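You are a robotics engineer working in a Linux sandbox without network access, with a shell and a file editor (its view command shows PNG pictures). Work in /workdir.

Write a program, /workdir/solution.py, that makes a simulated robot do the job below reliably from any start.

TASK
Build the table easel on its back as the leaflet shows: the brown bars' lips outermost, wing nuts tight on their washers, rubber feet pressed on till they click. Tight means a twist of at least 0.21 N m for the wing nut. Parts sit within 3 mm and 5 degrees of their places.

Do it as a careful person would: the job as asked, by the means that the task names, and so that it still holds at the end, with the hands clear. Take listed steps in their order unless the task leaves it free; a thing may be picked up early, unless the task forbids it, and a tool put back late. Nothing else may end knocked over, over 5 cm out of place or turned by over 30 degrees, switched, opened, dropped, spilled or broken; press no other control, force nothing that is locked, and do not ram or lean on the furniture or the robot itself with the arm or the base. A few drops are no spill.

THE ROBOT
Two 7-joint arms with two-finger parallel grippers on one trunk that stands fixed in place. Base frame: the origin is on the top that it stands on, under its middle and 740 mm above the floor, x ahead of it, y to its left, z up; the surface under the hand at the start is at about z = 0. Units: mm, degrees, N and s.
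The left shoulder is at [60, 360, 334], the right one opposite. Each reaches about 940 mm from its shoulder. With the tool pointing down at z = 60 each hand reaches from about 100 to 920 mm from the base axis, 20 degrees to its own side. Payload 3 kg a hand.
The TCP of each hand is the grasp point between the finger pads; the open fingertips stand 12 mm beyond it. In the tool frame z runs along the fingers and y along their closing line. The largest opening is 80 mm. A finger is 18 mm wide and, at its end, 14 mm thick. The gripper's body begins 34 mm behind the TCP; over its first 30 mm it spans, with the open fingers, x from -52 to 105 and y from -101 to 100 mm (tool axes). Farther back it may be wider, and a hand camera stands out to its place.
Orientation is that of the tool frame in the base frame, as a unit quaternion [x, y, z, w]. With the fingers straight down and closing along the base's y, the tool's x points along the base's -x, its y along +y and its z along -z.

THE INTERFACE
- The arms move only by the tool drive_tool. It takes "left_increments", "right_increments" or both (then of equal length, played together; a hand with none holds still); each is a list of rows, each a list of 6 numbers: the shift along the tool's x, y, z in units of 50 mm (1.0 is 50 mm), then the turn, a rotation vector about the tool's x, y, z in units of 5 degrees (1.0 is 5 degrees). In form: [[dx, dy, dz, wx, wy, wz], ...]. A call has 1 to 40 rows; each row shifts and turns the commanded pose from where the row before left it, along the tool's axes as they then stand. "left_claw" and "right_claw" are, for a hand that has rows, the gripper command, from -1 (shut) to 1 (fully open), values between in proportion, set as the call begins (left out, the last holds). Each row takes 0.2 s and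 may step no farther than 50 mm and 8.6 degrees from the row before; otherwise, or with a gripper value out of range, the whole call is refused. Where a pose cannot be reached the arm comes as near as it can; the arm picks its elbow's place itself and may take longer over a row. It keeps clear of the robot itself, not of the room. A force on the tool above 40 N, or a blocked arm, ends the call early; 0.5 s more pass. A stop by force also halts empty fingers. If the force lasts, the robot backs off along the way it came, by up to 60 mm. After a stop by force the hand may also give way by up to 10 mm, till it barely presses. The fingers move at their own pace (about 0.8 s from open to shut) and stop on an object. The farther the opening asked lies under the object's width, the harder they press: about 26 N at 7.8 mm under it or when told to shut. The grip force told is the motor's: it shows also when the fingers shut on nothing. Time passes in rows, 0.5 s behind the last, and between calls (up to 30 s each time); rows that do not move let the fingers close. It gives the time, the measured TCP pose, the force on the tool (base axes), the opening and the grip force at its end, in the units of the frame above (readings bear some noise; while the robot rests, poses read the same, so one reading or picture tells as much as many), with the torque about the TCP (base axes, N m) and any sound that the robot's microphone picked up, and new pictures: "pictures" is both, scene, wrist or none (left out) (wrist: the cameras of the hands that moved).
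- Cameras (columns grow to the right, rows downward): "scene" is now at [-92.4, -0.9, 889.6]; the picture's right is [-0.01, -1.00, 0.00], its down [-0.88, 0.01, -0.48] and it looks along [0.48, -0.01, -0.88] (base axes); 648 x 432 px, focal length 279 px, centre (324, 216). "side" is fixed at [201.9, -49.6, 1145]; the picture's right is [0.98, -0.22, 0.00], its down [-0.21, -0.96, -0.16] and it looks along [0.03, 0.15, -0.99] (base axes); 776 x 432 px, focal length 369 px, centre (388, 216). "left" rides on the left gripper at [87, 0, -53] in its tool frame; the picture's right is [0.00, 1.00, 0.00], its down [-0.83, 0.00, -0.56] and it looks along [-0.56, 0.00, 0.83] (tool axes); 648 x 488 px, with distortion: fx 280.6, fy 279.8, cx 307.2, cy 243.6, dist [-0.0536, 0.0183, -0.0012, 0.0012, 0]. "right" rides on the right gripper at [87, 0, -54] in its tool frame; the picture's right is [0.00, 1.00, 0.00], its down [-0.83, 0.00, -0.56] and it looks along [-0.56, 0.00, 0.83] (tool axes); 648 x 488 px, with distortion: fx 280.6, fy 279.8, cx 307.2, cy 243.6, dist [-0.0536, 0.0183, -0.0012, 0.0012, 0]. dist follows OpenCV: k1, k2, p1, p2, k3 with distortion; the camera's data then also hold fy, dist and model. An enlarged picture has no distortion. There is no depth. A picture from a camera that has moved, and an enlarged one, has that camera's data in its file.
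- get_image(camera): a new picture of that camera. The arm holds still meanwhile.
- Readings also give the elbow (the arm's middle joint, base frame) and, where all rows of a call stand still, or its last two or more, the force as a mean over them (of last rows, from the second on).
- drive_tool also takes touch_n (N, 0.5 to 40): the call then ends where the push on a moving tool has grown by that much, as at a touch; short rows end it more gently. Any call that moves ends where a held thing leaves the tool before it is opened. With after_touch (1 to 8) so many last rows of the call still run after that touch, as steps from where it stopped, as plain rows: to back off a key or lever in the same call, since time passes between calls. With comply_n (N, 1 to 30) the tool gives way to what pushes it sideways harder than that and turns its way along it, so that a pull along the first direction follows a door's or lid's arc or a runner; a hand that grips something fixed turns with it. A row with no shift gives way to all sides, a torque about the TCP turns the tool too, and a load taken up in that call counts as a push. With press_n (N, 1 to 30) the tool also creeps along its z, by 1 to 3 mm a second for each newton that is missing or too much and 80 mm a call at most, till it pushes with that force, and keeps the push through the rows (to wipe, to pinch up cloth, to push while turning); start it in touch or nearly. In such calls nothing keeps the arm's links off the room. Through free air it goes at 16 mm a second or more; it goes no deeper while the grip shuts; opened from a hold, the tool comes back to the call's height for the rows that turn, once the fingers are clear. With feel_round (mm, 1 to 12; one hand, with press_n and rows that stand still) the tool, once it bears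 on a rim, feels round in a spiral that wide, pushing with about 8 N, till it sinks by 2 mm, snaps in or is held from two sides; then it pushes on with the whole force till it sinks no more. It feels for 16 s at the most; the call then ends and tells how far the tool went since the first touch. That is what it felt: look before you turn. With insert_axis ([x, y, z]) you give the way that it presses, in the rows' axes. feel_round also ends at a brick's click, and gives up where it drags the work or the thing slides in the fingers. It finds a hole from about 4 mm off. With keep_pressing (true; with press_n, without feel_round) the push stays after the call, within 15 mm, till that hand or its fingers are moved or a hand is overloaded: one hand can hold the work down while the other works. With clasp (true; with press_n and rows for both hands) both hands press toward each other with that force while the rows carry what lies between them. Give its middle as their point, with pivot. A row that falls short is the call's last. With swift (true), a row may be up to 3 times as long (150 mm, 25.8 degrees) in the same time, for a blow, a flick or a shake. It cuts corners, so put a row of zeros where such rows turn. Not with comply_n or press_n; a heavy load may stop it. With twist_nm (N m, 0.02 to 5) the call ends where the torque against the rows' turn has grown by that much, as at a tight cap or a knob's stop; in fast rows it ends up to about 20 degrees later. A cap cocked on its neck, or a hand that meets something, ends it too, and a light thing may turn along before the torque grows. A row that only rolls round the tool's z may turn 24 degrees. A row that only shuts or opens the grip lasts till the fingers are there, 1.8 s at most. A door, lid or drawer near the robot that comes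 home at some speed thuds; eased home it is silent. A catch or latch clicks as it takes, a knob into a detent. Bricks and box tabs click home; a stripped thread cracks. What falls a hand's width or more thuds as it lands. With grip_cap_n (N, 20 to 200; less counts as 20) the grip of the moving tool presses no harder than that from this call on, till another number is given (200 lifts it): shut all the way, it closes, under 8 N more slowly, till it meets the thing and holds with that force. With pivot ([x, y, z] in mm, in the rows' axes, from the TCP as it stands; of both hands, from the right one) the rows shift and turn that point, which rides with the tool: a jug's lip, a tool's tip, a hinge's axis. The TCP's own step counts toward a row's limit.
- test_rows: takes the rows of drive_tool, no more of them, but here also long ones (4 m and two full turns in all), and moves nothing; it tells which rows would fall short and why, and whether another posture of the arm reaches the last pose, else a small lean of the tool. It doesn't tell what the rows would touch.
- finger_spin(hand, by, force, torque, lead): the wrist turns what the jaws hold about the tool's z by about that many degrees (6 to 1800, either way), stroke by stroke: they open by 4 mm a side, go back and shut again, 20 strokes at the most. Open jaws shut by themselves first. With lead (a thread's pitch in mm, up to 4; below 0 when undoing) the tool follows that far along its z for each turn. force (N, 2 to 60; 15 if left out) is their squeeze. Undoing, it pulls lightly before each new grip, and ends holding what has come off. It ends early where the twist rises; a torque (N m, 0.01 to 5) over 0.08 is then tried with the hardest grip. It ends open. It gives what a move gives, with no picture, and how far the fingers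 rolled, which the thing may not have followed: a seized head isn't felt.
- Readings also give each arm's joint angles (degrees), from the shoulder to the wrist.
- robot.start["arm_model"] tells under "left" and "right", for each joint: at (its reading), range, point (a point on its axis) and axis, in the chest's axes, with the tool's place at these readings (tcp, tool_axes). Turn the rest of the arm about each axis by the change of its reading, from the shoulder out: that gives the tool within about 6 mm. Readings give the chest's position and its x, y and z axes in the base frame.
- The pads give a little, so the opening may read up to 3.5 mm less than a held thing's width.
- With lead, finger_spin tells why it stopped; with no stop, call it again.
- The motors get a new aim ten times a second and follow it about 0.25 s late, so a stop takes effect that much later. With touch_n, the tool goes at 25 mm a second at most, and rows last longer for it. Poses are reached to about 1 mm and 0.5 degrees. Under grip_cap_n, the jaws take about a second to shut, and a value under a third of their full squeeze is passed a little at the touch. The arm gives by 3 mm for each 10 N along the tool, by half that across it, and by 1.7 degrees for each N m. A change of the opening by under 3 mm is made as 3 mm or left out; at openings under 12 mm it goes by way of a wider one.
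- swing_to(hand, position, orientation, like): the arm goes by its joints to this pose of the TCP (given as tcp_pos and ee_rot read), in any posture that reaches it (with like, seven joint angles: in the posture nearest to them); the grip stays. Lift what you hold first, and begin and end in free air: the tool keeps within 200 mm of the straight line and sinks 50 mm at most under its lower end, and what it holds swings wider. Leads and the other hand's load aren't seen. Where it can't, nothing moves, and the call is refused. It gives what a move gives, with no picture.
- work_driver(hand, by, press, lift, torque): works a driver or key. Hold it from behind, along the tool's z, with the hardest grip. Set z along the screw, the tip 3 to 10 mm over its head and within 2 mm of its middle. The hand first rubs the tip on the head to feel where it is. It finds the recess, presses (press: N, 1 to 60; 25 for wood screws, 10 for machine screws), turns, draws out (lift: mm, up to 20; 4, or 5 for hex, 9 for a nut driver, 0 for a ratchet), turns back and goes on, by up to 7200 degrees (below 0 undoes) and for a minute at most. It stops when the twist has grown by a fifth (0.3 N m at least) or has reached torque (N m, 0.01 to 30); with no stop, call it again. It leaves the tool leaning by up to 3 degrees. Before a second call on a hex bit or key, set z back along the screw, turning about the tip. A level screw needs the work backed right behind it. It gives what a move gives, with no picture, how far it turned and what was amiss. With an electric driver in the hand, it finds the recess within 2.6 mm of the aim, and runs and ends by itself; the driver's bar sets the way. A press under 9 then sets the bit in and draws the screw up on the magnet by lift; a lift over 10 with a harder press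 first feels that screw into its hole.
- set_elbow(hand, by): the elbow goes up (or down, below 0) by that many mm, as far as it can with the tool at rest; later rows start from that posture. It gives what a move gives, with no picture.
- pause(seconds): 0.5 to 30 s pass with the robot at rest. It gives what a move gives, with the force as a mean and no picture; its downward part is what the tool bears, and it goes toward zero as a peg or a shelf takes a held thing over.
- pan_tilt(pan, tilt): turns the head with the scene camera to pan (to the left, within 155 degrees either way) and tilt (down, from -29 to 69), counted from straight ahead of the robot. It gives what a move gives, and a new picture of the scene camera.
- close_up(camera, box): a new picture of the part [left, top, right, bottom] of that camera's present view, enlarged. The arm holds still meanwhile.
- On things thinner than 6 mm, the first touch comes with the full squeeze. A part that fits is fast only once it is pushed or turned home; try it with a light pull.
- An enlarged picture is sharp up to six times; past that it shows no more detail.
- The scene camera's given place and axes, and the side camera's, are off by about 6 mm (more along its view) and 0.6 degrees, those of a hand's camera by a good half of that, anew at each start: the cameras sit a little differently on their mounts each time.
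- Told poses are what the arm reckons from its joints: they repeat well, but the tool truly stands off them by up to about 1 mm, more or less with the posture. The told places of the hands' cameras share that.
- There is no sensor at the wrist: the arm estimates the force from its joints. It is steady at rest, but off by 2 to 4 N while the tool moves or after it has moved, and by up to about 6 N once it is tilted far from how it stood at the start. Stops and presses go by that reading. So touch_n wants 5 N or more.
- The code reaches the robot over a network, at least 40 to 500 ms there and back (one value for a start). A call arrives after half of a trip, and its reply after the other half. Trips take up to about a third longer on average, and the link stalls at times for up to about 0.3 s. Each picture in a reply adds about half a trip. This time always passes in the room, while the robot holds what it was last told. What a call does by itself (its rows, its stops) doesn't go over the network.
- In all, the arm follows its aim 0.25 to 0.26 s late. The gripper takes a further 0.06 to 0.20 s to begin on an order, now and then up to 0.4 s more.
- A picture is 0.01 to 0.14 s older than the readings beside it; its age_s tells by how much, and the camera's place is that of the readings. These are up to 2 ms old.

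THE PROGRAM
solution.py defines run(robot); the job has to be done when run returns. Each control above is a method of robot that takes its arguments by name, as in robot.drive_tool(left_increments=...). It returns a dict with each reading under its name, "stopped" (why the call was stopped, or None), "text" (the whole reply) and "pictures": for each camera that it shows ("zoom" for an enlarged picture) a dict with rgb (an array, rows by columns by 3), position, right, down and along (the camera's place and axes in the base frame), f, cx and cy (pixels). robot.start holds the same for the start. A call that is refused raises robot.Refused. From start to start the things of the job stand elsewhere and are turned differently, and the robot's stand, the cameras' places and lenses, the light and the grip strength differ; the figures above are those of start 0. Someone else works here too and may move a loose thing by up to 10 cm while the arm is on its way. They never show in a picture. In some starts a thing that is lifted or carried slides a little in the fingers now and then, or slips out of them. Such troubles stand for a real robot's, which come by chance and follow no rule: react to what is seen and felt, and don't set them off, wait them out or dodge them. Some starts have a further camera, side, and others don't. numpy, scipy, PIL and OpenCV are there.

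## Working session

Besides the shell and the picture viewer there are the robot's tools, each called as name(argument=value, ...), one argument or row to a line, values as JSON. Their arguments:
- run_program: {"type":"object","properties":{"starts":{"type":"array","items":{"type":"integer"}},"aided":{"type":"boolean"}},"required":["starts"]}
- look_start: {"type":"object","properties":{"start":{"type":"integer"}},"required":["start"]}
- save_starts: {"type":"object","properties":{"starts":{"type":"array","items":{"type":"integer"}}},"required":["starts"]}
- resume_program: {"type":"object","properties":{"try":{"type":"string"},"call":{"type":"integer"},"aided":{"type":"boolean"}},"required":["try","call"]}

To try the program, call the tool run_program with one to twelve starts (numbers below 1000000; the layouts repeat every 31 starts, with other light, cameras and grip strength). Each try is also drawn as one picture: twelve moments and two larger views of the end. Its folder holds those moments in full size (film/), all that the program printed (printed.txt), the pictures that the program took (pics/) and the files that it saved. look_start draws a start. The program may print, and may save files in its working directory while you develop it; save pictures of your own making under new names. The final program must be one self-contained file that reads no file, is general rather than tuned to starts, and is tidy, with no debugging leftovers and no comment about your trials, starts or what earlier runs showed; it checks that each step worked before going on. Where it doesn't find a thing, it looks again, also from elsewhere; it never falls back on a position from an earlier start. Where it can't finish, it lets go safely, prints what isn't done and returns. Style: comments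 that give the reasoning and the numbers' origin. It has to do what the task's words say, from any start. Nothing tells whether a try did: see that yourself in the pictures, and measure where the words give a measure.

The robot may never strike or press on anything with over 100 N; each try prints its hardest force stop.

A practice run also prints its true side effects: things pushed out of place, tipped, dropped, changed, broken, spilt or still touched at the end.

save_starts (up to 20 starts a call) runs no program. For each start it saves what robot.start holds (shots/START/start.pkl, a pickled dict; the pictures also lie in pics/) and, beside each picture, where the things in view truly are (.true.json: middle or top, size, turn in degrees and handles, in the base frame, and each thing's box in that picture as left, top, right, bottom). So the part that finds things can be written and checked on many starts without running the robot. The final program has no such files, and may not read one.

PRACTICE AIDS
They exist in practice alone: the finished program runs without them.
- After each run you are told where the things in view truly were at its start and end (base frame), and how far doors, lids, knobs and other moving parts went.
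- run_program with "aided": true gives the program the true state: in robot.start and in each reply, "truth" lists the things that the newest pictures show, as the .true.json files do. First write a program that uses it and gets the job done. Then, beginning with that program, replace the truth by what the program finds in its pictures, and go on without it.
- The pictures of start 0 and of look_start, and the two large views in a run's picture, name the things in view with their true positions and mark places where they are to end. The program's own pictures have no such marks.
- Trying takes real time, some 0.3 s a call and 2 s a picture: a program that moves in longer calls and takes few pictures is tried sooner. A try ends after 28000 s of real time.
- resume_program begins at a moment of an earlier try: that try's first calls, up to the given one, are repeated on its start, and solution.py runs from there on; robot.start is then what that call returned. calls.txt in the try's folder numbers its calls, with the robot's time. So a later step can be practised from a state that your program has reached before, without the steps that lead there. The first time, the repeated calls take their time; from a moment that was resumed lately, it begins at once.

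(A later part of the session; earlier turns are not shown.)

```bash
cd /workdir && cat src/d_view.py src/e_space.py
```

```text
# ---------------------------------------------------------------- pictures

def ramp(value, low, high):
    return np.clip((value - low) / (high - low), 0, 1)


def disc(radius):
    return cv2.getStructuringElement(cv2.MORPH_ELLIPSE, (2 * int(radius) + 1,) * 2)


def stencil(shape, outlines, grow=0):
    """A mask with the hull of each set of (row, column) points filled in."""
    mask = np.zeros(shape, np.uint8)
    for points in outlines:
        hull = cv2.convexHull((np.clip(points[:, ::-1], -1e4, 1e4) * 8).round().astype(np.int32))
        cv2.fillConvexPoly(mask, hull, 1, shift=3)
    return cv2.dilate(mask, disc(grow)) if grow else mask


def sample(image, pixels):
    grid = np.asarray(pixels, np.float32).reshape(len(pixels), -1, 2)
    found = cv2.remap(np.asarray(image, np.float32), grid, None, cv2.INTER_LINEAR, borderMode=cv2.BORDER_REPLICATE)
    return found.reshape(np.shape(pixels)[:-1] + image.shape[2:])


def tints(rgb):
    """Red and blue against green, as logarithms, so that shade does not change them."""
    log = np.log(rgb + 8.0)
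    return log[..., 0] - log[..., 1], log[..., 2] - log[..., 1], log[..., 1]


def mat_colour(rgb):
    """The tints of the green mat in this camera: the yardstick for its colour cast."""
    red, blue, light = tints(cv2.blur(rgb, (5, 5)).astype(np.float32))
    green = (red + blue < -0.15) & (red < -0.04) & (blue < 0.03)
    if green.mean() < 0.03:
        return None
    return np.array([np.median(tint[green]) for tint in (red, blue, light)])


MOUNT = shift(86.65, 0, -53) @ turn("y", -34.18) @ turn("z", 90)       # where a hand's camera is told to sit


class View:
    """An enlarged picture from a hand's camera, with the camera's pose and the hand that hides part of it."""

    def __init__(self, picture, tcp, opening, mount, mat, load):
        self.rgb = picture["rgb"][..., :3].astype(np.float32)
        self.size = np.array(self.rgb.shape[1::-1])
        # The camera's data count from a pixel's corner, OpenCV from its middle.
        self.f, self.centre = picture["f"], np.array([picture["cx"], picture["cy"]]) - 0.5
        # The camera's axes are given in more digits than the tool's; its place strays from the tool's by 1 mm.
        self.tool = shift(*tcp)
        axes = np.c_[picture["right"], picture["down"], picture["along"]]
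        self.tool[:3, :3] = Rotation.from_matrix(axes @ MOUNT[:3, :3].T).as_matrix()
        self.T, self.opening, self.mat = self.tool @ mount, opening, mat
        self.hide(load)
        self.inked = lru_cache(None)(lambda name: self.ink(cv2.GaussianBlur(self.rgb, (0, 0), 0.8), name))

    def hide(self, load):
        """Say what the hand holds, if that counts as in the way."""
        self.hiders = [carry(self.tool, solid) for solid in hand_solids(self.opening) + (load.solids if load else [])]

    def project(self, points):
        p = carry(inv(self.T), points)
        return p[..., :2] / np.maximum(p[..., 2:], 1) * self.f + self.centre

    def ground(self, pixels, z):
        """Where the rays through these pixels meet the level z."""
        slope = (np.asarray(pixels, float) - self.centre) / self.f
        rays = np.concatenate([slope, np.ones_like(slope[..., :1])], -1) @ self.T[:3, :3].T
        return self.T[:3, 3] + rays * (z - self.T[2, 3]) / np.minimum(rays[..., 2:], -1e-3)

    def inside(self, pixels, margin=2):
        return ((pixels >= margin) & (pixels <= self.size - 1 - margin)).all(-1)

    def ink(self, rgb, name):
        """How surely (0 to 1) each colour is of this kind, judged against the mat's."""
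        red, blue, light = (tint - base for tint, base in zip(tints(rgb), self.mat))
        warmth = red - blue
        if name in ("wood", "brass"):       # both have far more red than blue, but brass is yellower
            yellow = ramp(-red - blue, -0.12, 0.08)
            return ramp(warmth, 0.25, 0.45) * (yellow if name == "brass" else 1 - yellow)
        if name == "mat":
            return ramp(-red, -0.2, -0.1) * ramp(-abs(blue), -0.25, -0.15)
        if name == "board":
            return ramp(-warmth, 0.2, 0.35)
        if name == "black":
            return ramp(red, 0.06, 0.16) * ramp(-abs(warmth - 0.05), -0.32, -0.2) * ramp(-light, 0.1, 0.35)
        # Steel is neutral, and brighter than the mat unless it mirrors the hand; "grey" allows for that.
        neutral = ramp(red, 0.02, 0.12) * ramp(-abs(warmth), -0.32, -0.2)
        return neutral * (ramp(light, -0.1, 0.15) if name == "steel" else ramp(light, -0.9, -0.6))

    def paint(self, solids, grow=0):
        """The mask of these convex solids (corners in the base frame)."""
        return stencil(self.size[::-1], [self.project(corners)[:, ::-1] for corners in solids], grow)


def hidden(eye, points, faces):
    """Which points lie behind or within the convex solid with these faces, as seen from eye."""
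    at_eye = faces[:, :3] @ eye + faces[:, 3]
    rate = (points - eye) @ faces[:, :3].T
    with np.errstate(divide="ignore", invalid="ignore"):
        crossing = -at_eye / rate
    enters = np.where(rate < 0, crossing, 0).max(1)
    leaves = np.where(rate > 0, crossing, 1).min(1)
    return np.minimum(leaves, 1) > enters


def find_edges(view, shape, T, reach):
    """Look across each visible edge of the shape at T, up to reach mm either way.

    Gives the shape's points, the pixels where their edges were found, the edges' normals in the
    picture, the mm for each pixel there, and a weight from 0 to 1 for each find.
    """
    eye = carry(inv(T), view.T[:3, 3])
    sight = eye - shape.point
    front_a, front_b = (sight * shape.face_a).sum(1) > 0, (sight * shape.face_b).sum(1) > 0
    ring = shape.solid < 0
    # Besides the outline, a flat top shows against its own flanks, which get less light.
    crease = shape.brim & front_a & front_b
    keep = np.flatnonzero(np.where(ring, front_a, front_a != front_b) | crease)
    points = carry(T, shape.point[keep])
    pixels = view.project(points)
    scale = carry(inv(view.T), points)[:, 2] / view.f
    seen = view.inside(pixels, 4) & (scale > 0)
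    for index, faces in enumerate(shape.faces):
        own = (shape.solid[keep] == index) | (ring[keep] & (index == 0))
        seen &= own | ~hidden(eye, shape.point[keep], faces + (0, 0, 0, -0.15))
    for corners in view.hiders:
        seen &= ~hidden(view.T[:3, 3], points, ConvexHull(corners).equations)
    keep, points, pixels, scale = keep[seen], points[seen], pixels[seen], scale[seen]
    if len(keep) < 3:
        return shape.point[:0], pixels[:0], pixels[:0], scale[:0], scale[:0]
    along = view.project(points + 0.1 * shape.along[keep] @ T[:3, :3].T) - pixels
    along /= norm(along)[:, None] + 1e-9
    normal = along[:, ::-1] * (1, -1)
    level = (ring | shape.brim)[keep]
    outward = np.where(level[:, None], shape.face_b[keep], shape.face_a[keep] + shape.face_b[keep])
    outward = view.project(points + 0.1 * outward @ T[:3, :3].T) - pixels
    normal *= np.sign((normal * outward).sum(1) + 1e-12)[:, None]

    stride = np.maximum(reach / scale / 12, 0.6)[:, None]
    steps = np.arange(-15, 16)
    lines = pixels[:, None] + (steps * stride)[..., None] * normal[:, None]
    profile = sum(sample(view.rgb, lines + k * (stride * along)[:, None]) for k in (-1.2, 0, 1.2)) / 3
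    before, after = profile[:, :-6], profile[:, 6:]
    contrast = norm(profile[:, 4:-2] - profile[:, 2:-4]) / (norm(profile[:, 3:-3]) + 60)
    # The part's own colour should end at its edge; a hole is darker than what surrounds it.
    darker = np.log((before.sum(-1) + 30) / (after.sum(-1) + 30))
    right_way = np.full(contrast.shape, 0.5)
    for ink in set(shape.ink[keep]) - {"rim"}:
        rows = shape.ink[keep] == ink
        if ink == "hole":
            right_way[rows] = ramp(np.where(ring[keep][rows, None], darker[rows], -darker[rows]), 0, 0.3)
        elif ink == "pale":
            right_way[rows] = view.ink(before[rows], "wood") * np.maximum(ramp(darker[rows], 0, 0.3), 1 - view.ink(after[rows], "wood"))
        else:
            own = view.ink(before[rows], ink)
            ends = np.maximum(own - view.ink(after[rows], ink), 0) * ~crease[keep][rows, None]
            right_way[rows] = np.maximum(ends, own * ramp(darker[rows], 0, 0.4) * shape.brim[keep][rows, None])
    distance = abs(steps[3:-3]) * stride * scale[:, None] / np.maximum(reach, 1.5 * scale[:, None])
    merit = np.sqrt(contrast) * (0.1 + right_way) * np.exp(-distance ** 2 / 2) * (distance <= 1.01)
    rows = np.arange(len(keep))
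    best = np.clip(merit.argmax(1), 1, merit.shape[1] - 2)
    for _ in range(2):
        best = np.clip(best - 1 + contrast[rows[:, None], best[:, None] + (-1, 0, 1)].argmax(1), 1, merit.shape[1] - 2)
    low, mid, high = (contrast[rows, best + k] for k in (-1, 0, 1))
    offset = steps[3:-3][best] + np.clip((high - low) / np.maximum(2 * (2 * mid - low - high), 1e-6), -0.5, 0.5)
    weight = ramp(mid, 0.015, 0.06) * (0.1 + 0.9 * ramp(right_way[rows, best], 0, 0.5))
    return shape.point[keep], pixels + offset[:, None] * stride * normal, normal, scale, weight


ON_TABLE = np.array([30, 30, 0, 0, 0, 30.0])


def fit(view, shape, T, give=ON_TABLE, reaches=(5, 3, 1.5, 0.8), axes=np.eye(3)):
    """Move the shape from T till its edges lie on the picture's.

    give: how far it may be off along and about the axes (mm, degrees; 0 holds it).
    Gives the pose, and the share of its visible edges that were found in place.
    """
    start, change, support = T, np.zeros(6), 0.0
    pivot = shift(*T[:3, 3])
    pivot[:3, :3] = axes

    def moved(v):
        return pivot @ twist(v) @ inv(pivot) @ start

    for reach in reaches:
        points, found, normal, scale, weight = find_edges(view, shape, T, reach)
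        if len(points) < 8:
            return T, 0.0

        def miss(v):
            return ((view.project(carry(moved(v), points)) - found) * normal).sum(1) * scale

        error = miss(change)
        slope = np.stack([(miss(change + 0.01 * unit) - error) / 0.01 * size if size else 0 * error
                          for unit, size in zip(np.eye(6), give)], 1)
        now = np.divide(change, give, out=np.zeros(6), where=np.array(give) > 0)
        step = np.zeros(6)
        for width in (1.0, 0.6, 0.4, 0.4):
            # Neighbouring edge points err alike, so each counts as uncertain by 0.4 mm.
            trust = weight / (1 + ((error + slope @ step) / np.maximum(width * reach / 2, scale / 2)) ** 2) ** 2 / 0.4 ** 2
            step = -np.linalg.solve((slope.T * trust) @ slope + np.eye(6), (slope.T * trust) @ error + now)
        change = change + step * give
        T = moved(change)
        support = float(np.mean(ramp(weight, 0, 0.6) * (abs(error + slope @ step) < np.maximum(0.6, 1.1 * scale))))
    return T, support


# Straight edges of the pad at +y that its camera sees, as (one end, other end, way out of the pad), with
# y counted from the gripping face: two borders with the finger's white shell, and the pad's two ends.
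PAD_EDGES = np.array([[(8.6, 9.65, 9), (9, 9.5, -4), (0, 1, 0)], [(7, 8.1, -5.7), (-7, 8.1, -5.7), (0, 1, 0)],
                      [(7.9, 2, 10.67), (7.9, 6.5, 10.67), (0, 0, 1)], [(-8.8, 2, -5.17), (-8.8, 6, -5.25), (0, 0, -1)]])


def seat_camera(views):
    """How a hand's camera truly sits, from pictures of its own pads; and the share of their edges found."""
    def edges(view):
        lines = PAD_EDGES + np.outer((1, 1, 0), (0, view.opening / 2, 0))
        a, b, out = np.concatenate([lines, lines * (1, -1, 1)]).repeat(8, 0).transpose(1, 0, 2)
        points = a + (b - a) * np.resize(np.linspace(0, 1, 8), len(a))[:, None]
        return [carry(inv(MOUNT), p) for p in (points, points + 0.01 * (b - a), points + out)]

    def pixels(view, points):
        return points[..., :2] / points[..., 2:] * view.f + view.centre

    # First the shift that has dark within the edges and light beyond them.
    ticks = np.arange(-9, 9.1, 0.75)
    trials = np.array(list(itertools.product(ticks, ticks, 2 * ticks)))
    points, _, out = (p[::2] - trials[:, None] for p in edges(views[0]))
    light = np.log(views[0].rgb.sum(-1) + 30)
    step = sample(light, pixels(views[0], out)) - sample(light, pixels(views[0], 2 * points - out))
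    change = np.r_[trials[np.minimum(step, 0.6).mean(1).argmax()], 0, 0, 0]
    for reach in (2, 1.2, 0.8):
        finds, weights = [], []
        for view in views:
            points = edges(view)
            at, along, out = (pixels(view, carry(inv(twist(change)), p)) for p in points)
            normal = (along - at)[:, ::-1] * (1, -1) / norm(along - at)[:, None]
            normal *= np.sign((normal * (out - at)).sum(1))[:, None]
            scale = points[0][:, 2:] / view.f
            steps = np.linspace(-reach, reach, 25) / scale
            profile = sample(view.rgb, at[:, None] + steps[..., None] * normal[:, None]).sum(-1)
            rise = ndimage.gaussian_filter1d(profile, 1.2, order=1, mode="nearest")
            peak = np.maximum(rise - 0.6 * rise.max(1, keepdims=True), 1e-9)
            found = at + ((peak * steps).sum(1) / peak.sum(1))[:, None] * normal
            finds.append((view, points[0], found, normal * scale))
            weights.append(ramp(rise.max(1) * 12 / reach, 20, 60) * view.inside(at, 5))

        def misses(v):
            return np.array([((pixels(view, carry(inv(twist(v)), points)) - found) * normal).sum(1)
                             for view, points, found, normal in finds])

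        # The camera may be off by several mm but only 0.25 degrees; an edge point is sure to 0.25 mm.
        change = least_squares(lambda v: np.r_[(misses(v) * weights).ravel() / 0.25, v / (9, 9, 9, 0.25, 0.25, 0.25)],
                               change, loss="soft_l1").x
    return MOUNT @ twist(change), float(np.mean((abs(misses(change)) < 0.25) & (np.array(weights) > 0.3)))


def slide(image, inside, beside, blind=0):
    """Where the mask inside best covers the image's ink while the mask beside stays off it: score, cell.

    A blind cell counts as a fair match on both sides, so that what is seen decides.
    """
    within, around = image * (1 - blind) + 0.6 * blind, image * (1 - blind) + 0.05 * blind
    kernel = np.dstack([inside / max(inside.sum(), 1), beside / -max(float(beside.sum()), 1)])
    scores = cv2.matchTemplate(np.dstack([within, around]).astype(np.float32), kernel.astype(np.float32), cv2.TM_CCORR)
    return float(scores.max()), np.array(np.unravel_index(scores.argmax(), scores.shape))


def spot(view, shape, poses, reach):
    """Slide the shape's outline, in each pose, up to reach mm over the table. Gives (score, pose) for each."""
    level = carry(poses[0], shape.corners)[:, 2].mean()
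    shadows = np.array([view.ground(view.project(carry(T, shape.corners)), level)[:, :2] for T in poses])
    low, high = shadows.min((0, 1)), shadows.max((0, 1))
    cell = max((high - low).max() / 80, reach / 100)
    size, spare = ((high - low) / cell).astype(int) + 10, int(reach / cell)
    grid = np.dstack([*np.indices(size + 2 * spare) - 5 - spare, np.zeros(size + 2 * spare)]) * cell + (*low, level)
    pixels = view.project(grid)
    width = (int(np.clip(np.median(norm(pixels[1:] - pixels[:-1])), 1, 15)),) * 2
    image = sample(cv2.blur(view.inked(shape.colour), width), pixels)
    blind = (~view.inside(pixels) | (sample(view.paint(view.hiders), pixels) > 0)).astype(np.float32)
    if shape.colour == "wood":      # an end may lie under the robot's white plinth or behind a leaflet
        blind = np.maximum(blind, sample(cv2.blur(view.inked("steel"), width), pixels))
    found = []
    for T, shadow in zip(poses, shadows):
        inside = stencil(size, np.split((shadow - low) / cell + 5, np.cumsum([len(s) for s in shape.solids])[:-1]))
        score, at = slide(image, inside, cv2.dilate(inside, disc(3)) - inside, blind)
        found.append((score, shift(*(at - spare) * cell) @ T))
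    return found


Sighting = namedtuple("Sighting", "score kind T")


def identify(view, shapes, point, reach):
    """Which of the shapes (by kind) best explains the picture near point (on what it rests on), and how it lies.

    The score is 1 for a flawless match.
    """
    best = Sighting(0, None, None)
    for kind, shape in shapes.items():
        for rest in map(shape.resting, RESTS[kind]):
            round_ = kind in ("washer", "foot") and lean(rest) % 180 < 1
            yaws = np.arange(0, 360, 360 if round_ else 3 if shape.radius > 40 else 10)
            found = spot(view, shape, [flat(*point, yaw) @ rest for yaw in yaws], reach)
            scores = np.array([score for score, _ in found])
            # Many parts have nearly the same outline end for end; their edges and holes decide.
            for index in {scores.argmax(), (scores - (abs(wrap(yaws - yaws[scores.argmax()])) < 150)).argmax()}:
                outline, T = found[index]
                if outline > max(0.35, 2 * best.score - 1):
                    size = min(shape.radius / 8, 5)
                    give = ON_TABLE * (1, 1, 1, 1, 1, not round_)
                    # A stick's long sides fit wherever it is along its length, so it is tried from three places.
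                    T, support = max((fit(view, shape, T @ shift(x), give, (size, size * 0.6, size * 0.4, 0.7))
                                      for x in ((0, -6, 6) if kind in WOOD else (0,))), key=lambda fitted: fitted[1])
                    note("   try", kind, round(lean(rest)), "%.2f %.2f" % (outline, support), level=2)  #DBG
                    best = max(best, Sighting((outline + support) / 2, kind, T), key=lambda s: s.score)
    return best


def clues(view, known):
    """Blobs of a part's colour on the mat or the board, other than these solids: (ink, mask), largest first."""
    masked = view.paint(known, 3) | view.paint(view.hiders, 4)
    ground = np.maximum(view.inked("mat"), view.inked("board"))
    found = []
    for ink in ("board", "wood", "brass", "black", "steel"):
        mask = cv2.morphologyEx((view.inked(ink) > 0.5) * (1 - masked), cv2.MORPH_OPEN, disc(1))
        labels, _ = ndimage.label(mask, np.ones((3, 3)))
        for index in np.flatnonzero(np.bincount(labels.ravel())[1:] >= 14) + 1:
            blob = (labels == index).astype(np.uint8)
            around = (cv2.dilate(blob, disc(5)) > cv2.dilate(blob, disc(2))) & (masked == 0)
            if around.any() and ground[around].mean() > 0.55:
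                found.append((ink, blob))
    return sorted(found, key=lambda clue: -int(clue[1].sum()))


# ---------------------------------------------------------------- free space

MAP_CORNER, MAP_SIZE = np.array([-150, -1100]), np.array([1000, 2200])     # the table, in cells of 1 mm
MOST_AWKWARD = 7
Plan = namedtuple("Plan", "hand poses path cost")       # path lists the postures on the way through the poses


def skin(x0, x1, y0, y1, z0, z1, step):
    """Points all over a box."""
    ticks = [np.linspace(a, b, int(np.ceil((b - a) / step)) + 1) for a, b in ((x0, x1), (y0, y1), (z0, z1))]
    points = np.stack(np.meshgrid(*ticks), -1).reshape(-1, 3)
    return points[((points == (x0, y0, z0)) | (points == (x1, y1, z1))).any(1)]


@lru_cache(None)
def hand_points(opening):
    """Points on the fingers, the hand's body, the box behind it and the camera, in the tool frame."""
    points = [skin(-20, 20, -102, 102, -90, -33, 11), skin(-53, -20, -26, 26, -80, -44, 12),
              skin(66, 91, -23, 23, -80, -48, 12), skin(91, 105, -23, 23, -85, -66, 12)]
    for side in (1, -1):
        inner = opening / 2
        finger = [skin(-9, 9, inner, inner + 14, -6, 12, 4.7), skin(-10, 10, inner + 8, inner + 20, -21, -13, 8),
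                  skin(-11, 11, inner + 10, inner + 27, -33, -22, 8)]
        points += [part * (1, side, 1) for part in finger]
    return np.vstack(points)


def parked(hand):
    """Where an idle hand waits: high, and out on its own side."""
    side = 1 if hand == "left" else -1
    return down((330, 590 * side, 400), 180 + 40 * side, 20)


@lru_cache(None)
def parked_posture(hand):
    q = solve_arm(hand, parked(hand))
    return q[awkwardness(q).argmin()]


class Space:
    """The room as the arms must respect it: a map of heights for what is low, faces for what is tall.

    Under a map of heights a hand that is clear somewhere is clear all the way up from there, so
    hands come and go straight up and down.
    """

    def __init__(self, heights=None, tall=()):
        self.heights = np.zeros(MAP_SIZE, np.uint8) if heights is None else heights
        self.tall = list(tall)

    def plus(self, solids, margin=1):
        heights = self.heights.copy()
        for corners in solids:
            cells = corners[:, :2] - MAP_CORNER
            low = np.clip(cells.min(0) - margin - 2, 0, MAP_SIZE - 1).astype(int)
            high = np.clip(cells.max(0) + margin + 3, low + 1, MAP_SIZE).astype(int)
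            top = np.uint8(np.clip(np.ceil(corners[:, 2].max()), 0, 255))
            window = heights[low[0]:high[0], low[1]:high[1]]
            np.maximum(window, stencil(window.shape, [cells - low], margin) * top, out=window)
        return Space(heights, self.tall)

    def height(self, points):
        cells = np.clip((points[..., :2] - MAP_CORNER + 0.5).astype(int), 0, MAP_SIZE - 1)
        return self.heights[cells[..., 0], cells[..., 1]]

    def off_tall(self, points):
        """How far, at least, each point is from all tall things."""
        apart = np.full(points.shape[:-1], 1e3)
        for faces in self.tall:
            apart = np.minimum(apart, (points @ faces[:, :3].T + faces[:, 3]).max(-1))
        return apart

    def headroom(self, poses, points, margin=10):
        """For each pose, how high these points of it stand over what is under them; -1000 by a tall thing."""
        poses = np.reshape(poses, (-1, 4, 4))
        placed = points @ poses[:, :3, :3].transpose(0, 2, 1) + poses[:, None, :3, 3]
        room = (placed[..., 2] - self.height(placed)).min(1)
        return np.where(self.off_tall(placed).min(1) > margin, room, -1e3)

    def admits(self, hand, q, beside=None, slack=0, apart=40):
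        """Which postures keep the arm off itself, the other arm (in the posture beside) and the room.

        The gaps are those from which on the robot's own guard lets an arm pass, less slack.
        """
        q = np.atleast_2d(q)
        balls, radii = arm_balls(link_frames(hand, q)), BALL_AT[:, 3]
        other = arm_balls(link_frames(OTHER[hand], parked_posture(OTHER[hand]) if beside is None else beside))
        root, moving, outer, links = BALL_LINK < 2, BALL_LINK > 1, BALL_LINK > 3, (BALL_LINK > 1) & (BALL_LINK < 7)
        return (((q >= RANGE[:, 0]) & (q <= RANGE[:, 1])).all(1)
                & (gap(balls[:, outer], radii[outer], balls[:, root], radii[root]) > 15 - slack)
                & (gap(balls[:, moving], radii[moving], FIXED[:, :3], FIXED[:, 3]) > 12 - slack)
                & (gap(balls[:, moving], radii[moving], other, radii) > apart - slack)
                & ((self.off_tall(balls[:, links]) - radii[links]).min(1) > 12 - slack)
                & ((balls[:, links, 2] - radii[links] - self.height(balls[:, links])).min(1) > 15 - slack))

    def postures(self, hand, T, beside=None):
        """Up to five admitted postures that reach T, plainest first and no two alike."""
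        q = solve_arm(hand, T)
        cost = awkwardness(q)
        q = q[cost.argsort()][:(cost < MOST_AWKWARD).sum()]
        unlike = []
        while len(q) and len(unlike) < 14:
            unlike.append(q[0])
            q = q[abs(q - q[0]).max(1) > 11]
        return np.array(unlike)[self.admits(hand, unlike, beside)][:5] if unlike else q

    def takes(self, tool, opening):
        """Whether there is room for a hand."""
        return self.headroom(tool, hand_points(round(opening)))[0] > -0.1

    def plan(self, hand, poses, key=-1, beside=None):
        """A plan for rows through these poses, with the posture chosen at poses[key]; or None."""
        key %= len(poses)
        best = None
        for start in self.postures(hand, poses[key], beside):
            if best and best.cost < awkwardness(start) + 0.7:
                break
            path = np.vstack([glide(hand, start, poses[:key][::-1])[::-1], glide(hand, start, poses[key + 1:])])
            cost = awkwardness(path).max()
            if cost < (best.cost if best else MOST_AWKWARD) and self.admits(hand, path, beside).all():
                best = Plan(hand, list(poses), path, cost)
        return best
```

```bash
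cd /workdir && cat src/f_move.py src/g_bench.py
```

```text
# ---------------------------------------------------------------- moving and looking

CRUISE = 12         # headroom for a hand and its load on the way
LOW = 76            # at this height they clear every loose part, wherever it may have been moved to
CHANCE = np.random.default_rng(0)


def joint_line(a, b, step):
    """Postures on the straight way from a to b, b included, no farther apart than step."""
    return np.linspace(a, b, int(abs(b - a).max() / step) + 2)[1:]


class Link:
    """The robot, with its newest readings."""

    def __init__(self, robot):
        self.robot, self.reading, self.still = robot, robot.start, True
        self.arms = {hand: Arm(self, hand) for hand in HANDS}

    def call(self, control, **arguments):
        try:
            self.reading = getattr(self.robot, control)(**arguments)
        except self.robot.Refused as refusal:
            raise Trouble(f"the robot refused {control}") from refusal
        self.still = control == "pause"
        return self.reading

    def settle(self):
        """An arm creeps on by about 1 mm after its move's reply; wait that out before measuring."""
        if not self.still:
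            self.call("pause", seconds=0.6)


class Arm:
    """One arm. Rows go on from the pose last commanded, so that pose is kept here as aim."""

    def __init__(self, link, hand):
        self.link, self.hand = link, hand
        self.aim = self.pose
        self.load = None            # the Part that it carries, with its pose in the tool frame
        self.anchored = False       # whether it holds the easel for the other hand
        self.lens = link.reading["pictures"][hand]
        self.mount = MOUNT          # where its camera sits
        self.mat = None             # the mat's colour in that camera

    @property
    def other(self):
        return self.link.arms[OTHER[self.hand]]

    def read(self, name):
        return np.array(self.link.reading[f"{self.hand}_{name}"], float)

    @property
    def pose(self):
        T = shift(*self.read("tcp_pos"))
        T[:3, :3] = Rotation.from_quat(self.read("ee_rot")).as_matrix()
        return T

    @property
    def q(self):
        return SIGN[self.hand] * self.read("joint angles") + ZERO[self.hand]

    @property
    def opening(self):
        return float(self.read("opening"))

    def go(self, *poses, step=35, angle=8, opening=None, rest=0, **options):
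        """Rows through these poses, then rest rows that stand still. Gives why they ended early, if they did."""
        aims = [self.aim]
        for T in poses:
            aims += between(aims[-1], T, step, angle)
        aims += aims[-1:] * rest
        if opening is not None:
            options[f"{self.hand}_claw"] = opening / 40 - 1
        for first in range(0, len(aims) - 1, 40):
            part = aims[first:first + 41]
            rows = np.array([untwist(inv(A) @ B) for A, B in zip(part, part[1:])])
            options[f"{self.hand}_increments"] = (rows / (50, 50, 50, 5, 5, 5)).round(7).tolist()
            reply = self.link.call("drive_tool", **options)
            self.aim, self.link.still = part[-1], rest > 1
            if self.judge(reply, part[-1][:3, 3] - part[0][:3, 3]):
                return reply["stopped"]
        return None

    def judge(self, reply, way=None):
        """Keep aim true after a call, and raise Trouble if it ended in a way that wasn't asked for."""
        why, short = reply["stopped"] or "", "out of reach" in reply["text"]
        if "on the row's line" in why and norm(way) > 0.1:
            way = way / norm(way)
            self.aim = shift(*way * (way @ (self.pose - self.aim)[:3, 3])) @ self.aim
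        elif why or short:
            self.aim = self.pose
        if self.load is not None and ("left the tool" in why or self.opening < 1):
            self.load = None
            raise Trouble("a part slipped out of the fingers", self.pose[:3, 3])
        if short or "blocked" in why or "passed its limit" in why:
            raise Trouble(f"the {self.hand} arm fell short or met something")
        return bool(why)

    def resync(self):
        """In free air the tool keeps within 0.8 mm and 0.4 degrees of its aim; any more is an error of aim."""
        miss = untwist(inv(self.aim) @ self.pose)
        if norm(miss[:3]) > 1.2 or norm(miss[3:]) > 0.6:
            self.aim = self.pose

    def grip(self, opening):
        self.go(rest=1, opening=opening)

    def rise(self, by, **options):
        self.go(raised(self.aim, by), **options)

    def sink(self, T, force=6, step=4):
        """Go to T gently; tells whether a touch ended the move."""
        return self.go(T, step=step, touch_n=force) is not None

    def centre(self, T, way=(0, 0, 1)):
        """Go to T and work off the 0.7 mm by which the joints' friction leaves the tool beside a line along way."""
        self.go(T, step=12, rest=2)
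        for _ in range(4):
            miss = np.cross(way, np.cross((T - self.pose)[:3, 3], way))
            if norm(miss) < 0.35:
                break
            self.go(shift(*0.6 * miss) @ self.aim, rest=2)

    def feel_in(self, way, force=8):
        """Let the robot feel for a hole that the load has just missed, pressing along this way."""
        self.go(rest=3, feel_round=5, press_n=force, insert_axis=(self.aim[:3, :3].T @ way).tolist())
        self.aim = self.pose

    def let_go(self, room=14):
        self.load, self.anchored = None, False
        self.grip(min(self.opening + room, 80))

    def swing(self, q):
        """Go to a posture by the joints, in stages so short that the robot has no cause to leave the straight way."""
        for stage in joint_line(self.q, q, 40):
            T = link_frames(self.hand, stage)[0, 7]
            try:
                reply = self.link.call(
                    "swing_to", hand=self.hand, position=T[:3, 3].tolist(),
                    orientation=Rotation.from_matrix(T[:3, :3]).as_quat().tolist(),
                    like=((stage - ZERO[self.hand]) * SIGN[self.hand]).tolist())
            except Trouble:
                return False
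            self.aim = T
            self.judge(reply)
        return True

    def clear(self, space, path, headroom):
        """Whether the arm, its hand and its load are clear in all these postures."""
        if not space.admits(self.hand, path, self.other.q, 4).all():
            return False
        poses, points = link_frames(self.hand, path)[:, 7], hand_points(10 * int(np.ceil(self.opening / 10)))
        if self.load is not None:
            cloud = carry(self.load.T, self.load.shape.cloud[::1 + len(self.load.shape.cloud) // 200])
            points = np.vstack([points, cloud])
            if headroom > 0:
                robot = np.vstack([FIXED, np.c_[arm_balls(link_frames(self.other.hand, self.other.q))[0], BALL_AT[:, 3]]])
                placed = np.array([carry(T, cloud[::2]) for T in poses])
                apart = [gap(p, np.zeros(p.shape[1]), robot[:, :3], robot[:, 3]).min() for p in (placed, placed[:1], placed[-1:])]
                if apart[0] < min(10, min(apart[1:]) - 2):      # a part may well have lain against a plinth
                    return False
        return space.headroom(poses, points, 5).min() > headroom

    def can_follow(self, space, q, plan):
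        path = glide(self.hand, q, plan.poses[1:])
        return space.admits(self.hand, path, self.other.q).all() and awkwardness(path).max() < plan.cost + 1

    def by_rows(self, space, plan):
        """Poses for a low way up, across and down to the plan's first pose, if rows can get there."""
        start, goal = self.aim, plan.poses[0]
        arc = link_frames(self.hand, np.linspace(self.q, plan.path[0], 9)[1:-1])[:, 7]
        line = arc.copy()
        line[:, :3, 3] = np.linspace(start[:3, 3], goal[:3, 3], 9)[1:-1]
        ways = ([[]] if norm(untwist(inv(start) @ goal)[3:]) < 150 else []) + [line, arc]
        for level, way in itertools.product((LOW, 105, 160, 240, 330, 400), ways):
            across = [at_least(T, level) for T in (*way, goal)]
            up = glide(self.hand, self.q, [at_least(start, level)])
            over = glide(self.hand, up[-1], across)
            if awkwardness(over).max() < max(plan.cost, awkwardness(self.q)) + 3 and self.clear(space, over, CRUISE):
                last = glide(self.hand, over[-1], [goal])
                if self.clear(space, np.vstack([up, last]), -99) and self.can_follow(space, last[-1], plan):
                    poses = [at_least(start, level)] + across + [goal]
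                    return [B for A, B in zip([start] + poses, poses) if abs(A - B).max() > 1e-6]
        return None

    def by_joints(self, space, goal, direct):
        """Postures that lead to the posture goal, with up to two drawn at random on the way; or None."""
        def link(a, b):
            path = joint_line(a, b, 3)
            high = link_frames(self.hand, path)[:, 7, 2, 3].min() > LOW - 10
            return high and (len(path) < 3 or self.clear(space, path[1:-1], CRUISE - 4))

        start = self.q
        if direct and link(start, goal):
            return [goal]
        from_start, to_goal = [], []
        for spread in np.linspace(10, 45, 400):
            via = start + CHANCE.random() * (goal - start) + CHANCE.normal(0, spread, 7)
            if awkwardness(via) > 12 or not self.clear(space, via[None], CRUISE):
                continue
            leaves, arrives = link(start, via), link(via, goal)
            if leaves and arrives:
                return [via, goal]
            for first, second in [(via, end) for end in to_goal[-6:] if leaves] + [(end, via) for end in from_start[-6:] if arrives]:
                if link(first, second):
                    return [first, second, goal]
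            if leaves:
                from_start.append(via)
            if arrives:
                to_goal.append(via)
        return None

    def travel(self, space, plan):
        """Bring the tool to the plan's first pose, in a posture from which the rest of it can follow."""
        if not self.other.anchored:
            self.other.make_way(space, plan)
        if not self.try_travel(space, plan):
            if not self.other.anchored:
                self.other.park(space)
            if not self.try_travel(space, plan):
                raise Trouble(f"the {self.hand} arm found no way")

    def try_travel(self, space, plan):
        poses = self.by_rows(space, plan)
        if poses is not None:
            self.go(*poses)
            self.resync()
            return True
        for direct in (True, False, False):     # the robot's own planner turns down about one way in fifty
            postures = self.by_joints(space, plan.path[0], direct)
            if postures is None:
                break
            if all(self.swing(q) for q in postures):
                return True
        return False

    def park(self, space):
        plan = Plan(self.hand, [parked(self.hand)], parked_posture(self.hand)[None], 0.5)
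        if norm((self.aim - plan.poses[0])[:3, 3]) > 5 and not self.try_travel(space, plan):
            raise Trouble(f"the {self.hand} arm could not draw back")

    def make_way(self, space, plan):
        """Park, unless this arm is well away from the other's plan."""
        theirs = np.vstack([np.linspace(self.other.q, plan.path[0], 6), plan.path])
        if arms_apart(plan.hand, theirs, self.q) < 170:
            self.park(space)

    def look(self, point=None, radius=None):
        """A picture of the ball of that radius round point, enlarged up to six times; or the whole view."""
        self.link.settle()
        size = np.array(self.lens["rgb"].shape[1::-1])
        half, centre = size[0] / 2, size / 2
        if point is not None:
            x, y, z = carry(inv(self.pose @ self.mount), point)
            z = max(z, 20)
            slope = np.array([x, y]) / z
            # A ball looks larger off the lens's axis, and the lens draws it in by 4 % at 45 degrees.
            half = np.clip(self.lens["f"] * radius / z * np.hypot(1, norm(slope)) * 4 / 3, size[0] / 12, half)
            centre = (self.lens["cx"], self.lens["cy"]) + self.lens["f"] * slope * (1 - 0.04 * min(slope @ slope, 1.5))
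        half = half * size / size[0]
        centre = np.clip(centre, half, size - half)
        reply = self.link.robot.close_up(camera=self.hand, box=[int(v) for v in np.r_[centre - half, centre + half].round()])
        return View(reply["pictures"]["zoom"], self.read("tcp_pos"), self.opening, self.mount, self.mat, self.load)

    def calibrate(self):
        """Find how the camera sits, from the pads open and nearly shut. Tells whether they were seen well."""
        views = []
        for opening in (80, 24):
            self.go(rest=4, opening=opening)
            views.append(self.look(carry(self.pose, (0, 0, 3)), 45))
        mount, share = seat_camera(views)
        note("calibrate", self.hand, untwist(inv(MOUNT) @ mount), share)  #DBG
        if share > 0.7:
            self.mount = mount
        return share > 0.7


# ---------------------------------------------------------------- what lies where

# Each hand surveys from 400 mm up, over the leaflets, at these y. Tilted by 27 degrees, its camera
# sees the table from the robot's plinths to the wall.
STATIONS = {"left": (560, 330, 100), "right": (-130, -360, -590, -800)}
# True parts score 0.7 to 0.95, less where they lean on something; a black paint pan scores up to 0.72 as a foot.
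LIKELY, SURE = 0.55, 0.76


def station(y, x=380):
    return down((x, y, 400), 180, 27)


def chart(views, known):
    """The lasting obstacles, and the mask of the table, from where the mat is seen or not seen."""
    cell = 4
    grid = np.dstack([*np.indices(MAP_SIZE // cell), np.zeros(MAP_SIZE // cell)]) * cell + (*MAP_CORNER + cell / 2, 0)
    mat = np.zeros(grid.shape[:2], np.uint8)
    for view in views:
        pixels = view.project(grid)
        green = cv2.erode(view.inked("mat") * (1 - view.paint(view.hiders, 4)), disc(1))
        mat |= (sample(green, pixels) > 0.5) & view.inside(pixels)
    labels, _ = ndimage.label(cv2.morphologyEx(mat, cv2.MORPH_OPEN, disc(4)))
    wide = np.isin(labels, 1 + np.flatnonzero(np.bincount(labels.ravel())[1:] > 1500))
    table = stencil(mat.shape, [np.argwhere(wide)])
    far, left = grid[table > 0].max(0)[:2]
    tall = [np.array([(-1, 0, 0, far - 15)]), np.array([(0, -1, 0, left)])]     # the walls, with their switches

    def cells(solids):
        return [(corners[:, :2] - MAP_CORNER) / cell - 0.5 for corners in solids]

    # A leaflet is a rectangle without mat that has mat before it and beside it.
    covered, size = 1 - mat, np.array([120, 150])
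    origin = shift(*MAP_CORNER + (35 * cell, 75 * cell))
    for _ in range(3):
        found = []
        for yaw in range(-30, 31, 2):
            T = origin @ turn("z", yaw)
            inside = stencil(size, cells([carry(T, TENT)]))
            beside = stencil(size, cells([carry(T, block(-14, 90, -224, 224, 0, 0))])) > inside
            score, at = slide(np.pad(covered, ((0, 0), (0, 75)), constant_values=1), inside, beside)
            found.append((score, shift(*at * cell) @ T))
        score, T = max(found, key=lambda find: find[0])
        note("tent", round(score, 2), T[:2, 3], heading(T[:, 0]))  #DBG
        if score < 0.68:
            break
        tall.append(ConvexHull(carry(T, TENT)).equations)
        covered[stencil(mat.shape, cells([carry(T, TENT)]), 3) > 0] = 0
    # Whatever else hides the mat is taken to be about as high as it is wide.
    clutter = covered & cv2.erode(table, disc(2)) & ~stencil(mat.shape, cells(known), 4)
    heights = np.zeros(mat.shape, np.uint8)
    for radius, height in ((0, 22), (4, 60), (7, 150), (23, 255)):
        heights[cv2.dilate(cv2.erode(clutter, disc(radius)), disc(1.4 * radius + 1)) > 0] = height
    return Space(heights.repeat(cell, 0).repeat(cell, 1), tall), table.repeat(cell, 0).repeat(cell, 1)


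class Part:
    def __init__(self, kind, shape, T, score=1.0):
        self.kind, self.shape, self.T, self.score = kind, shape, T, score

    def at(self, T):
        return Part(self.kind, self.shape, T, self.score)

    @property
    def middle(self):
        return carry(self.T, self.shape.middle)

    @property
    def solids(self):
        return self.shape.at(self.T)


class Bench:
    """What is known of the table: the lasting obstacles and the loose parts."""

    def __init__(self, link):
        self.arms = link.arms
        self.parts = []
        self.shapes = dict(SHAPES)      # the frame's grows as the easel is built
        self.table, self.board_way = None, np.zeros(2)
        # Till the first survey, anything ahead may be as tall as a leaflet.
        self.room = Space().plus([np.array(block(350, 850, -1100, 1100, 0, 255))])

    def of_kind(self, kind):
        return [part for part in self.parts if part.kind == kind]

    def solids(self, without=()):
        return [solid for part in self.parts if part not in without for solid in part.solids]

    def space(self, *without):
        return self.room.plus(self.solids(without))

    def on_table(self, points):
        cells = np.clip((points[:, :2] - MAP_CORNER).astype(int), 0, MAP_SIZE - 1)
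        return self.table[cells[:, 0], cells[:, 1]].all()

    def support(self, view, point, kind):
        """Where a small part that shows at this point rests: on its perch, on the board or on the mat."""
        def at(level):
            return view.ground(view.project(point), level + SHAPES[kind].middle[2]) - (0, 0, SHAPES[kind].middle[2])

        if kind not in ("washer", "nut", "foot"):
            return np.r_[point[:2], 0]
        for board in self.of_kind("board"):
            if kind == "washer" and norm(carry(board.T, PERCHES) - at(PERCH_TOP)).min() < 10:
                return at(PERCH_TOP)
            if (abs(carry(inv(board.T), at(BOARD_TOP))[:2]) < (100, 70)).all():
                return at(BOARD_TOP)
        return at(0)

    def take_down(self, view, seen):
        """The Part for a sighting."""
        T = seen.T
        if seen.kind == "board":
            # The board's outline is the same end for end; the washers show on which side the perches are.
            def washers(T):
                spots = carry(T, PERCHES[:, None] + [(6, 0, 1.6), (-6, 0, 1.6)])
                return sample(view.inked("grey"), view.project(spots)).sum() + 0.3 * T[:2, 0] @ self.board_way
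            T = max((T, T @ turn("z", 180)), key=washers)
            self.board_way = T[:2, 0]
        elif seen.kind == "washer":
            T = flat(*T[:3, 3], heading(self.board_way))
        return Part(seen.kind, self.shapes[seen.kind], T, seen.score)

    def scan(self, arm, within=260):
        """Take in the whole view, and look closely at each unknown blob within that far to the side."""
        view, tried = arm.look(), []
        if arm.mat is None:
            arm.mat = view.mat = mat_colour(view.rgb)
            if arm.mat is None:
                return None
        for _ in range(40):
            for ink, blob in clues(view, self.solids(self.of_kind("board"))):
                outline = view.ground(np.argwhere(blob)[:, ::-1], 10)
                centre, radius = cv2.minEnclosingCircle(outline[:, :2].astype(np.float32))
                shapes = {kind: shape for kind, shape in self.shapes.items() if kind in RESTS and shape.colour == ink.replace("steel", "grey")
                          and 0.5 * shape.radius < radius < (2.2 if kind in WOOD else 1.9) * shape.radius
                          and not (kind in ("frame", "board") and self.of_kind(kind))}
                if shapes and abs(centre[1] - view.T[1, 3]) < within and all(norm(np.subtract(centre, c)) > 3 for c in tried):
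                    break
            else:
                break
            tried.append(centre)
            point = self.support(view, (*centre, 10), next(iter(shapes)))
            close = arm.look(point + (0, 0, 8), radius + 15)
            tag(close, "clue", kinds=list(shapes), point=point, reach=8 + radius / 2)  #DBG
            seen = identify(close, shapes, point, 8 + radius / 2)
            note("clue", ink, point, round(radius), seen.kind, round(seen.score, 2), level=1 if seen.score > 0.5 else 2)  #DBG
            if seen.score > LIKELY:
                part = self.take_down(close, seen)
                if all(norm(other.middle - part.middle) > 10 or other.shape.colour != part.shape.colour for other in self.parts):
                    self.parts.append(part)
        return view

    def survey(self):
        """Look over the whole table afresh."""
        space, views = self.space(), []
        self.parts = []
        for arm in self.arms.values():
            arm.go(at_least(arm.aim, 400))
        for hand, arm in self.arms.items():
            for y in STATIONS[hand]:
                arm.travel(space, space.plan(hand, [station(y)]))
                if arm.mount is MOUNT:
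                    arm.calibrate()
                view = self.scan(arm)
                if view is not None:
                    views.append(view)
                    tag(view, "station")  #DBG
                    ahead = view.project([(x, y - 130, 0) for x in range(200, 500, 20)])
                    if hand == "right" and sample(view.inked("mat"), ahead[None]).max() < 0.5:
                        break       # the table ends before the next station
        self.room, self.table = chart(views, self.solids())

    def search(self, point):
        """Look again at everything within about 200 mm of this point, from above it."""
        space = self.space()
        poses = [down((x, point[1], z), 180, 27) for z in (260, 330, 400) for x in (point[0] + 60, 380)]
        plans = (space.plan(hand, [T]) for T in poses for hand in sorted(HANDS, key=lambda h: norm(SHOULDER[h] - point)))
        plan = next(filter(None, plans), None)
        if plan:
            arm = self.arms[plan.hand]
            arm.travel(space, plan)
            arm.grip(80)
            self.parts = [part for part in self.parts if norm((part.middle - point)[:2]) > 150]
            self.scan(arm, 400)

    def locate(self, arm, part, view=None):
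        """Measure again where a part lies. Raises Trouble if the plans made for it are void."""
        before, view = part.at(part.T), view or arm.look(part.middle, part.shape.radius + 15)
        seen = Sighting(0, None, None)
        if part.kind == "frame":
            T, support = fit(view, part.shape, part.T, np.array([10, 10, 0, 0, 0, 3.0]))
            seen = Sighting(0.4 + support / 2, "frame", T)
        if seen.score < 0.68:
            point = self.support(view, part.middle, part.kind)
            seen = identify(view, {part.kind: part.shape}, point, 15)
        tag(view, "locate", kind=part.kind, T0=part.T, T1=seen.T, score=seen.score, count=len(part.shape.solids))  #DBG
        note("locate", part.kind, "%.2f" % seen.score, *([] if seen.T is None else [carry(seen.T, part.shape.middle) - part.middle, round(lean(seen.T))]))  #DBG
        if seen.score < (SURE if part.kind == "foot" else LIKELY):
            self.parts.remove(part)
            raise Trouble(f"the {part.kind} was not where it had been", part.middle)
        part.T, part.score = self.take_down(view, seen).T, seen.score
        if norm(part.middle - before.middle) > 15 or abs(lean(part.T) - lean(before.T)) > 20:
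            raise Trouble(f"the {part.kind} had been moved")
```

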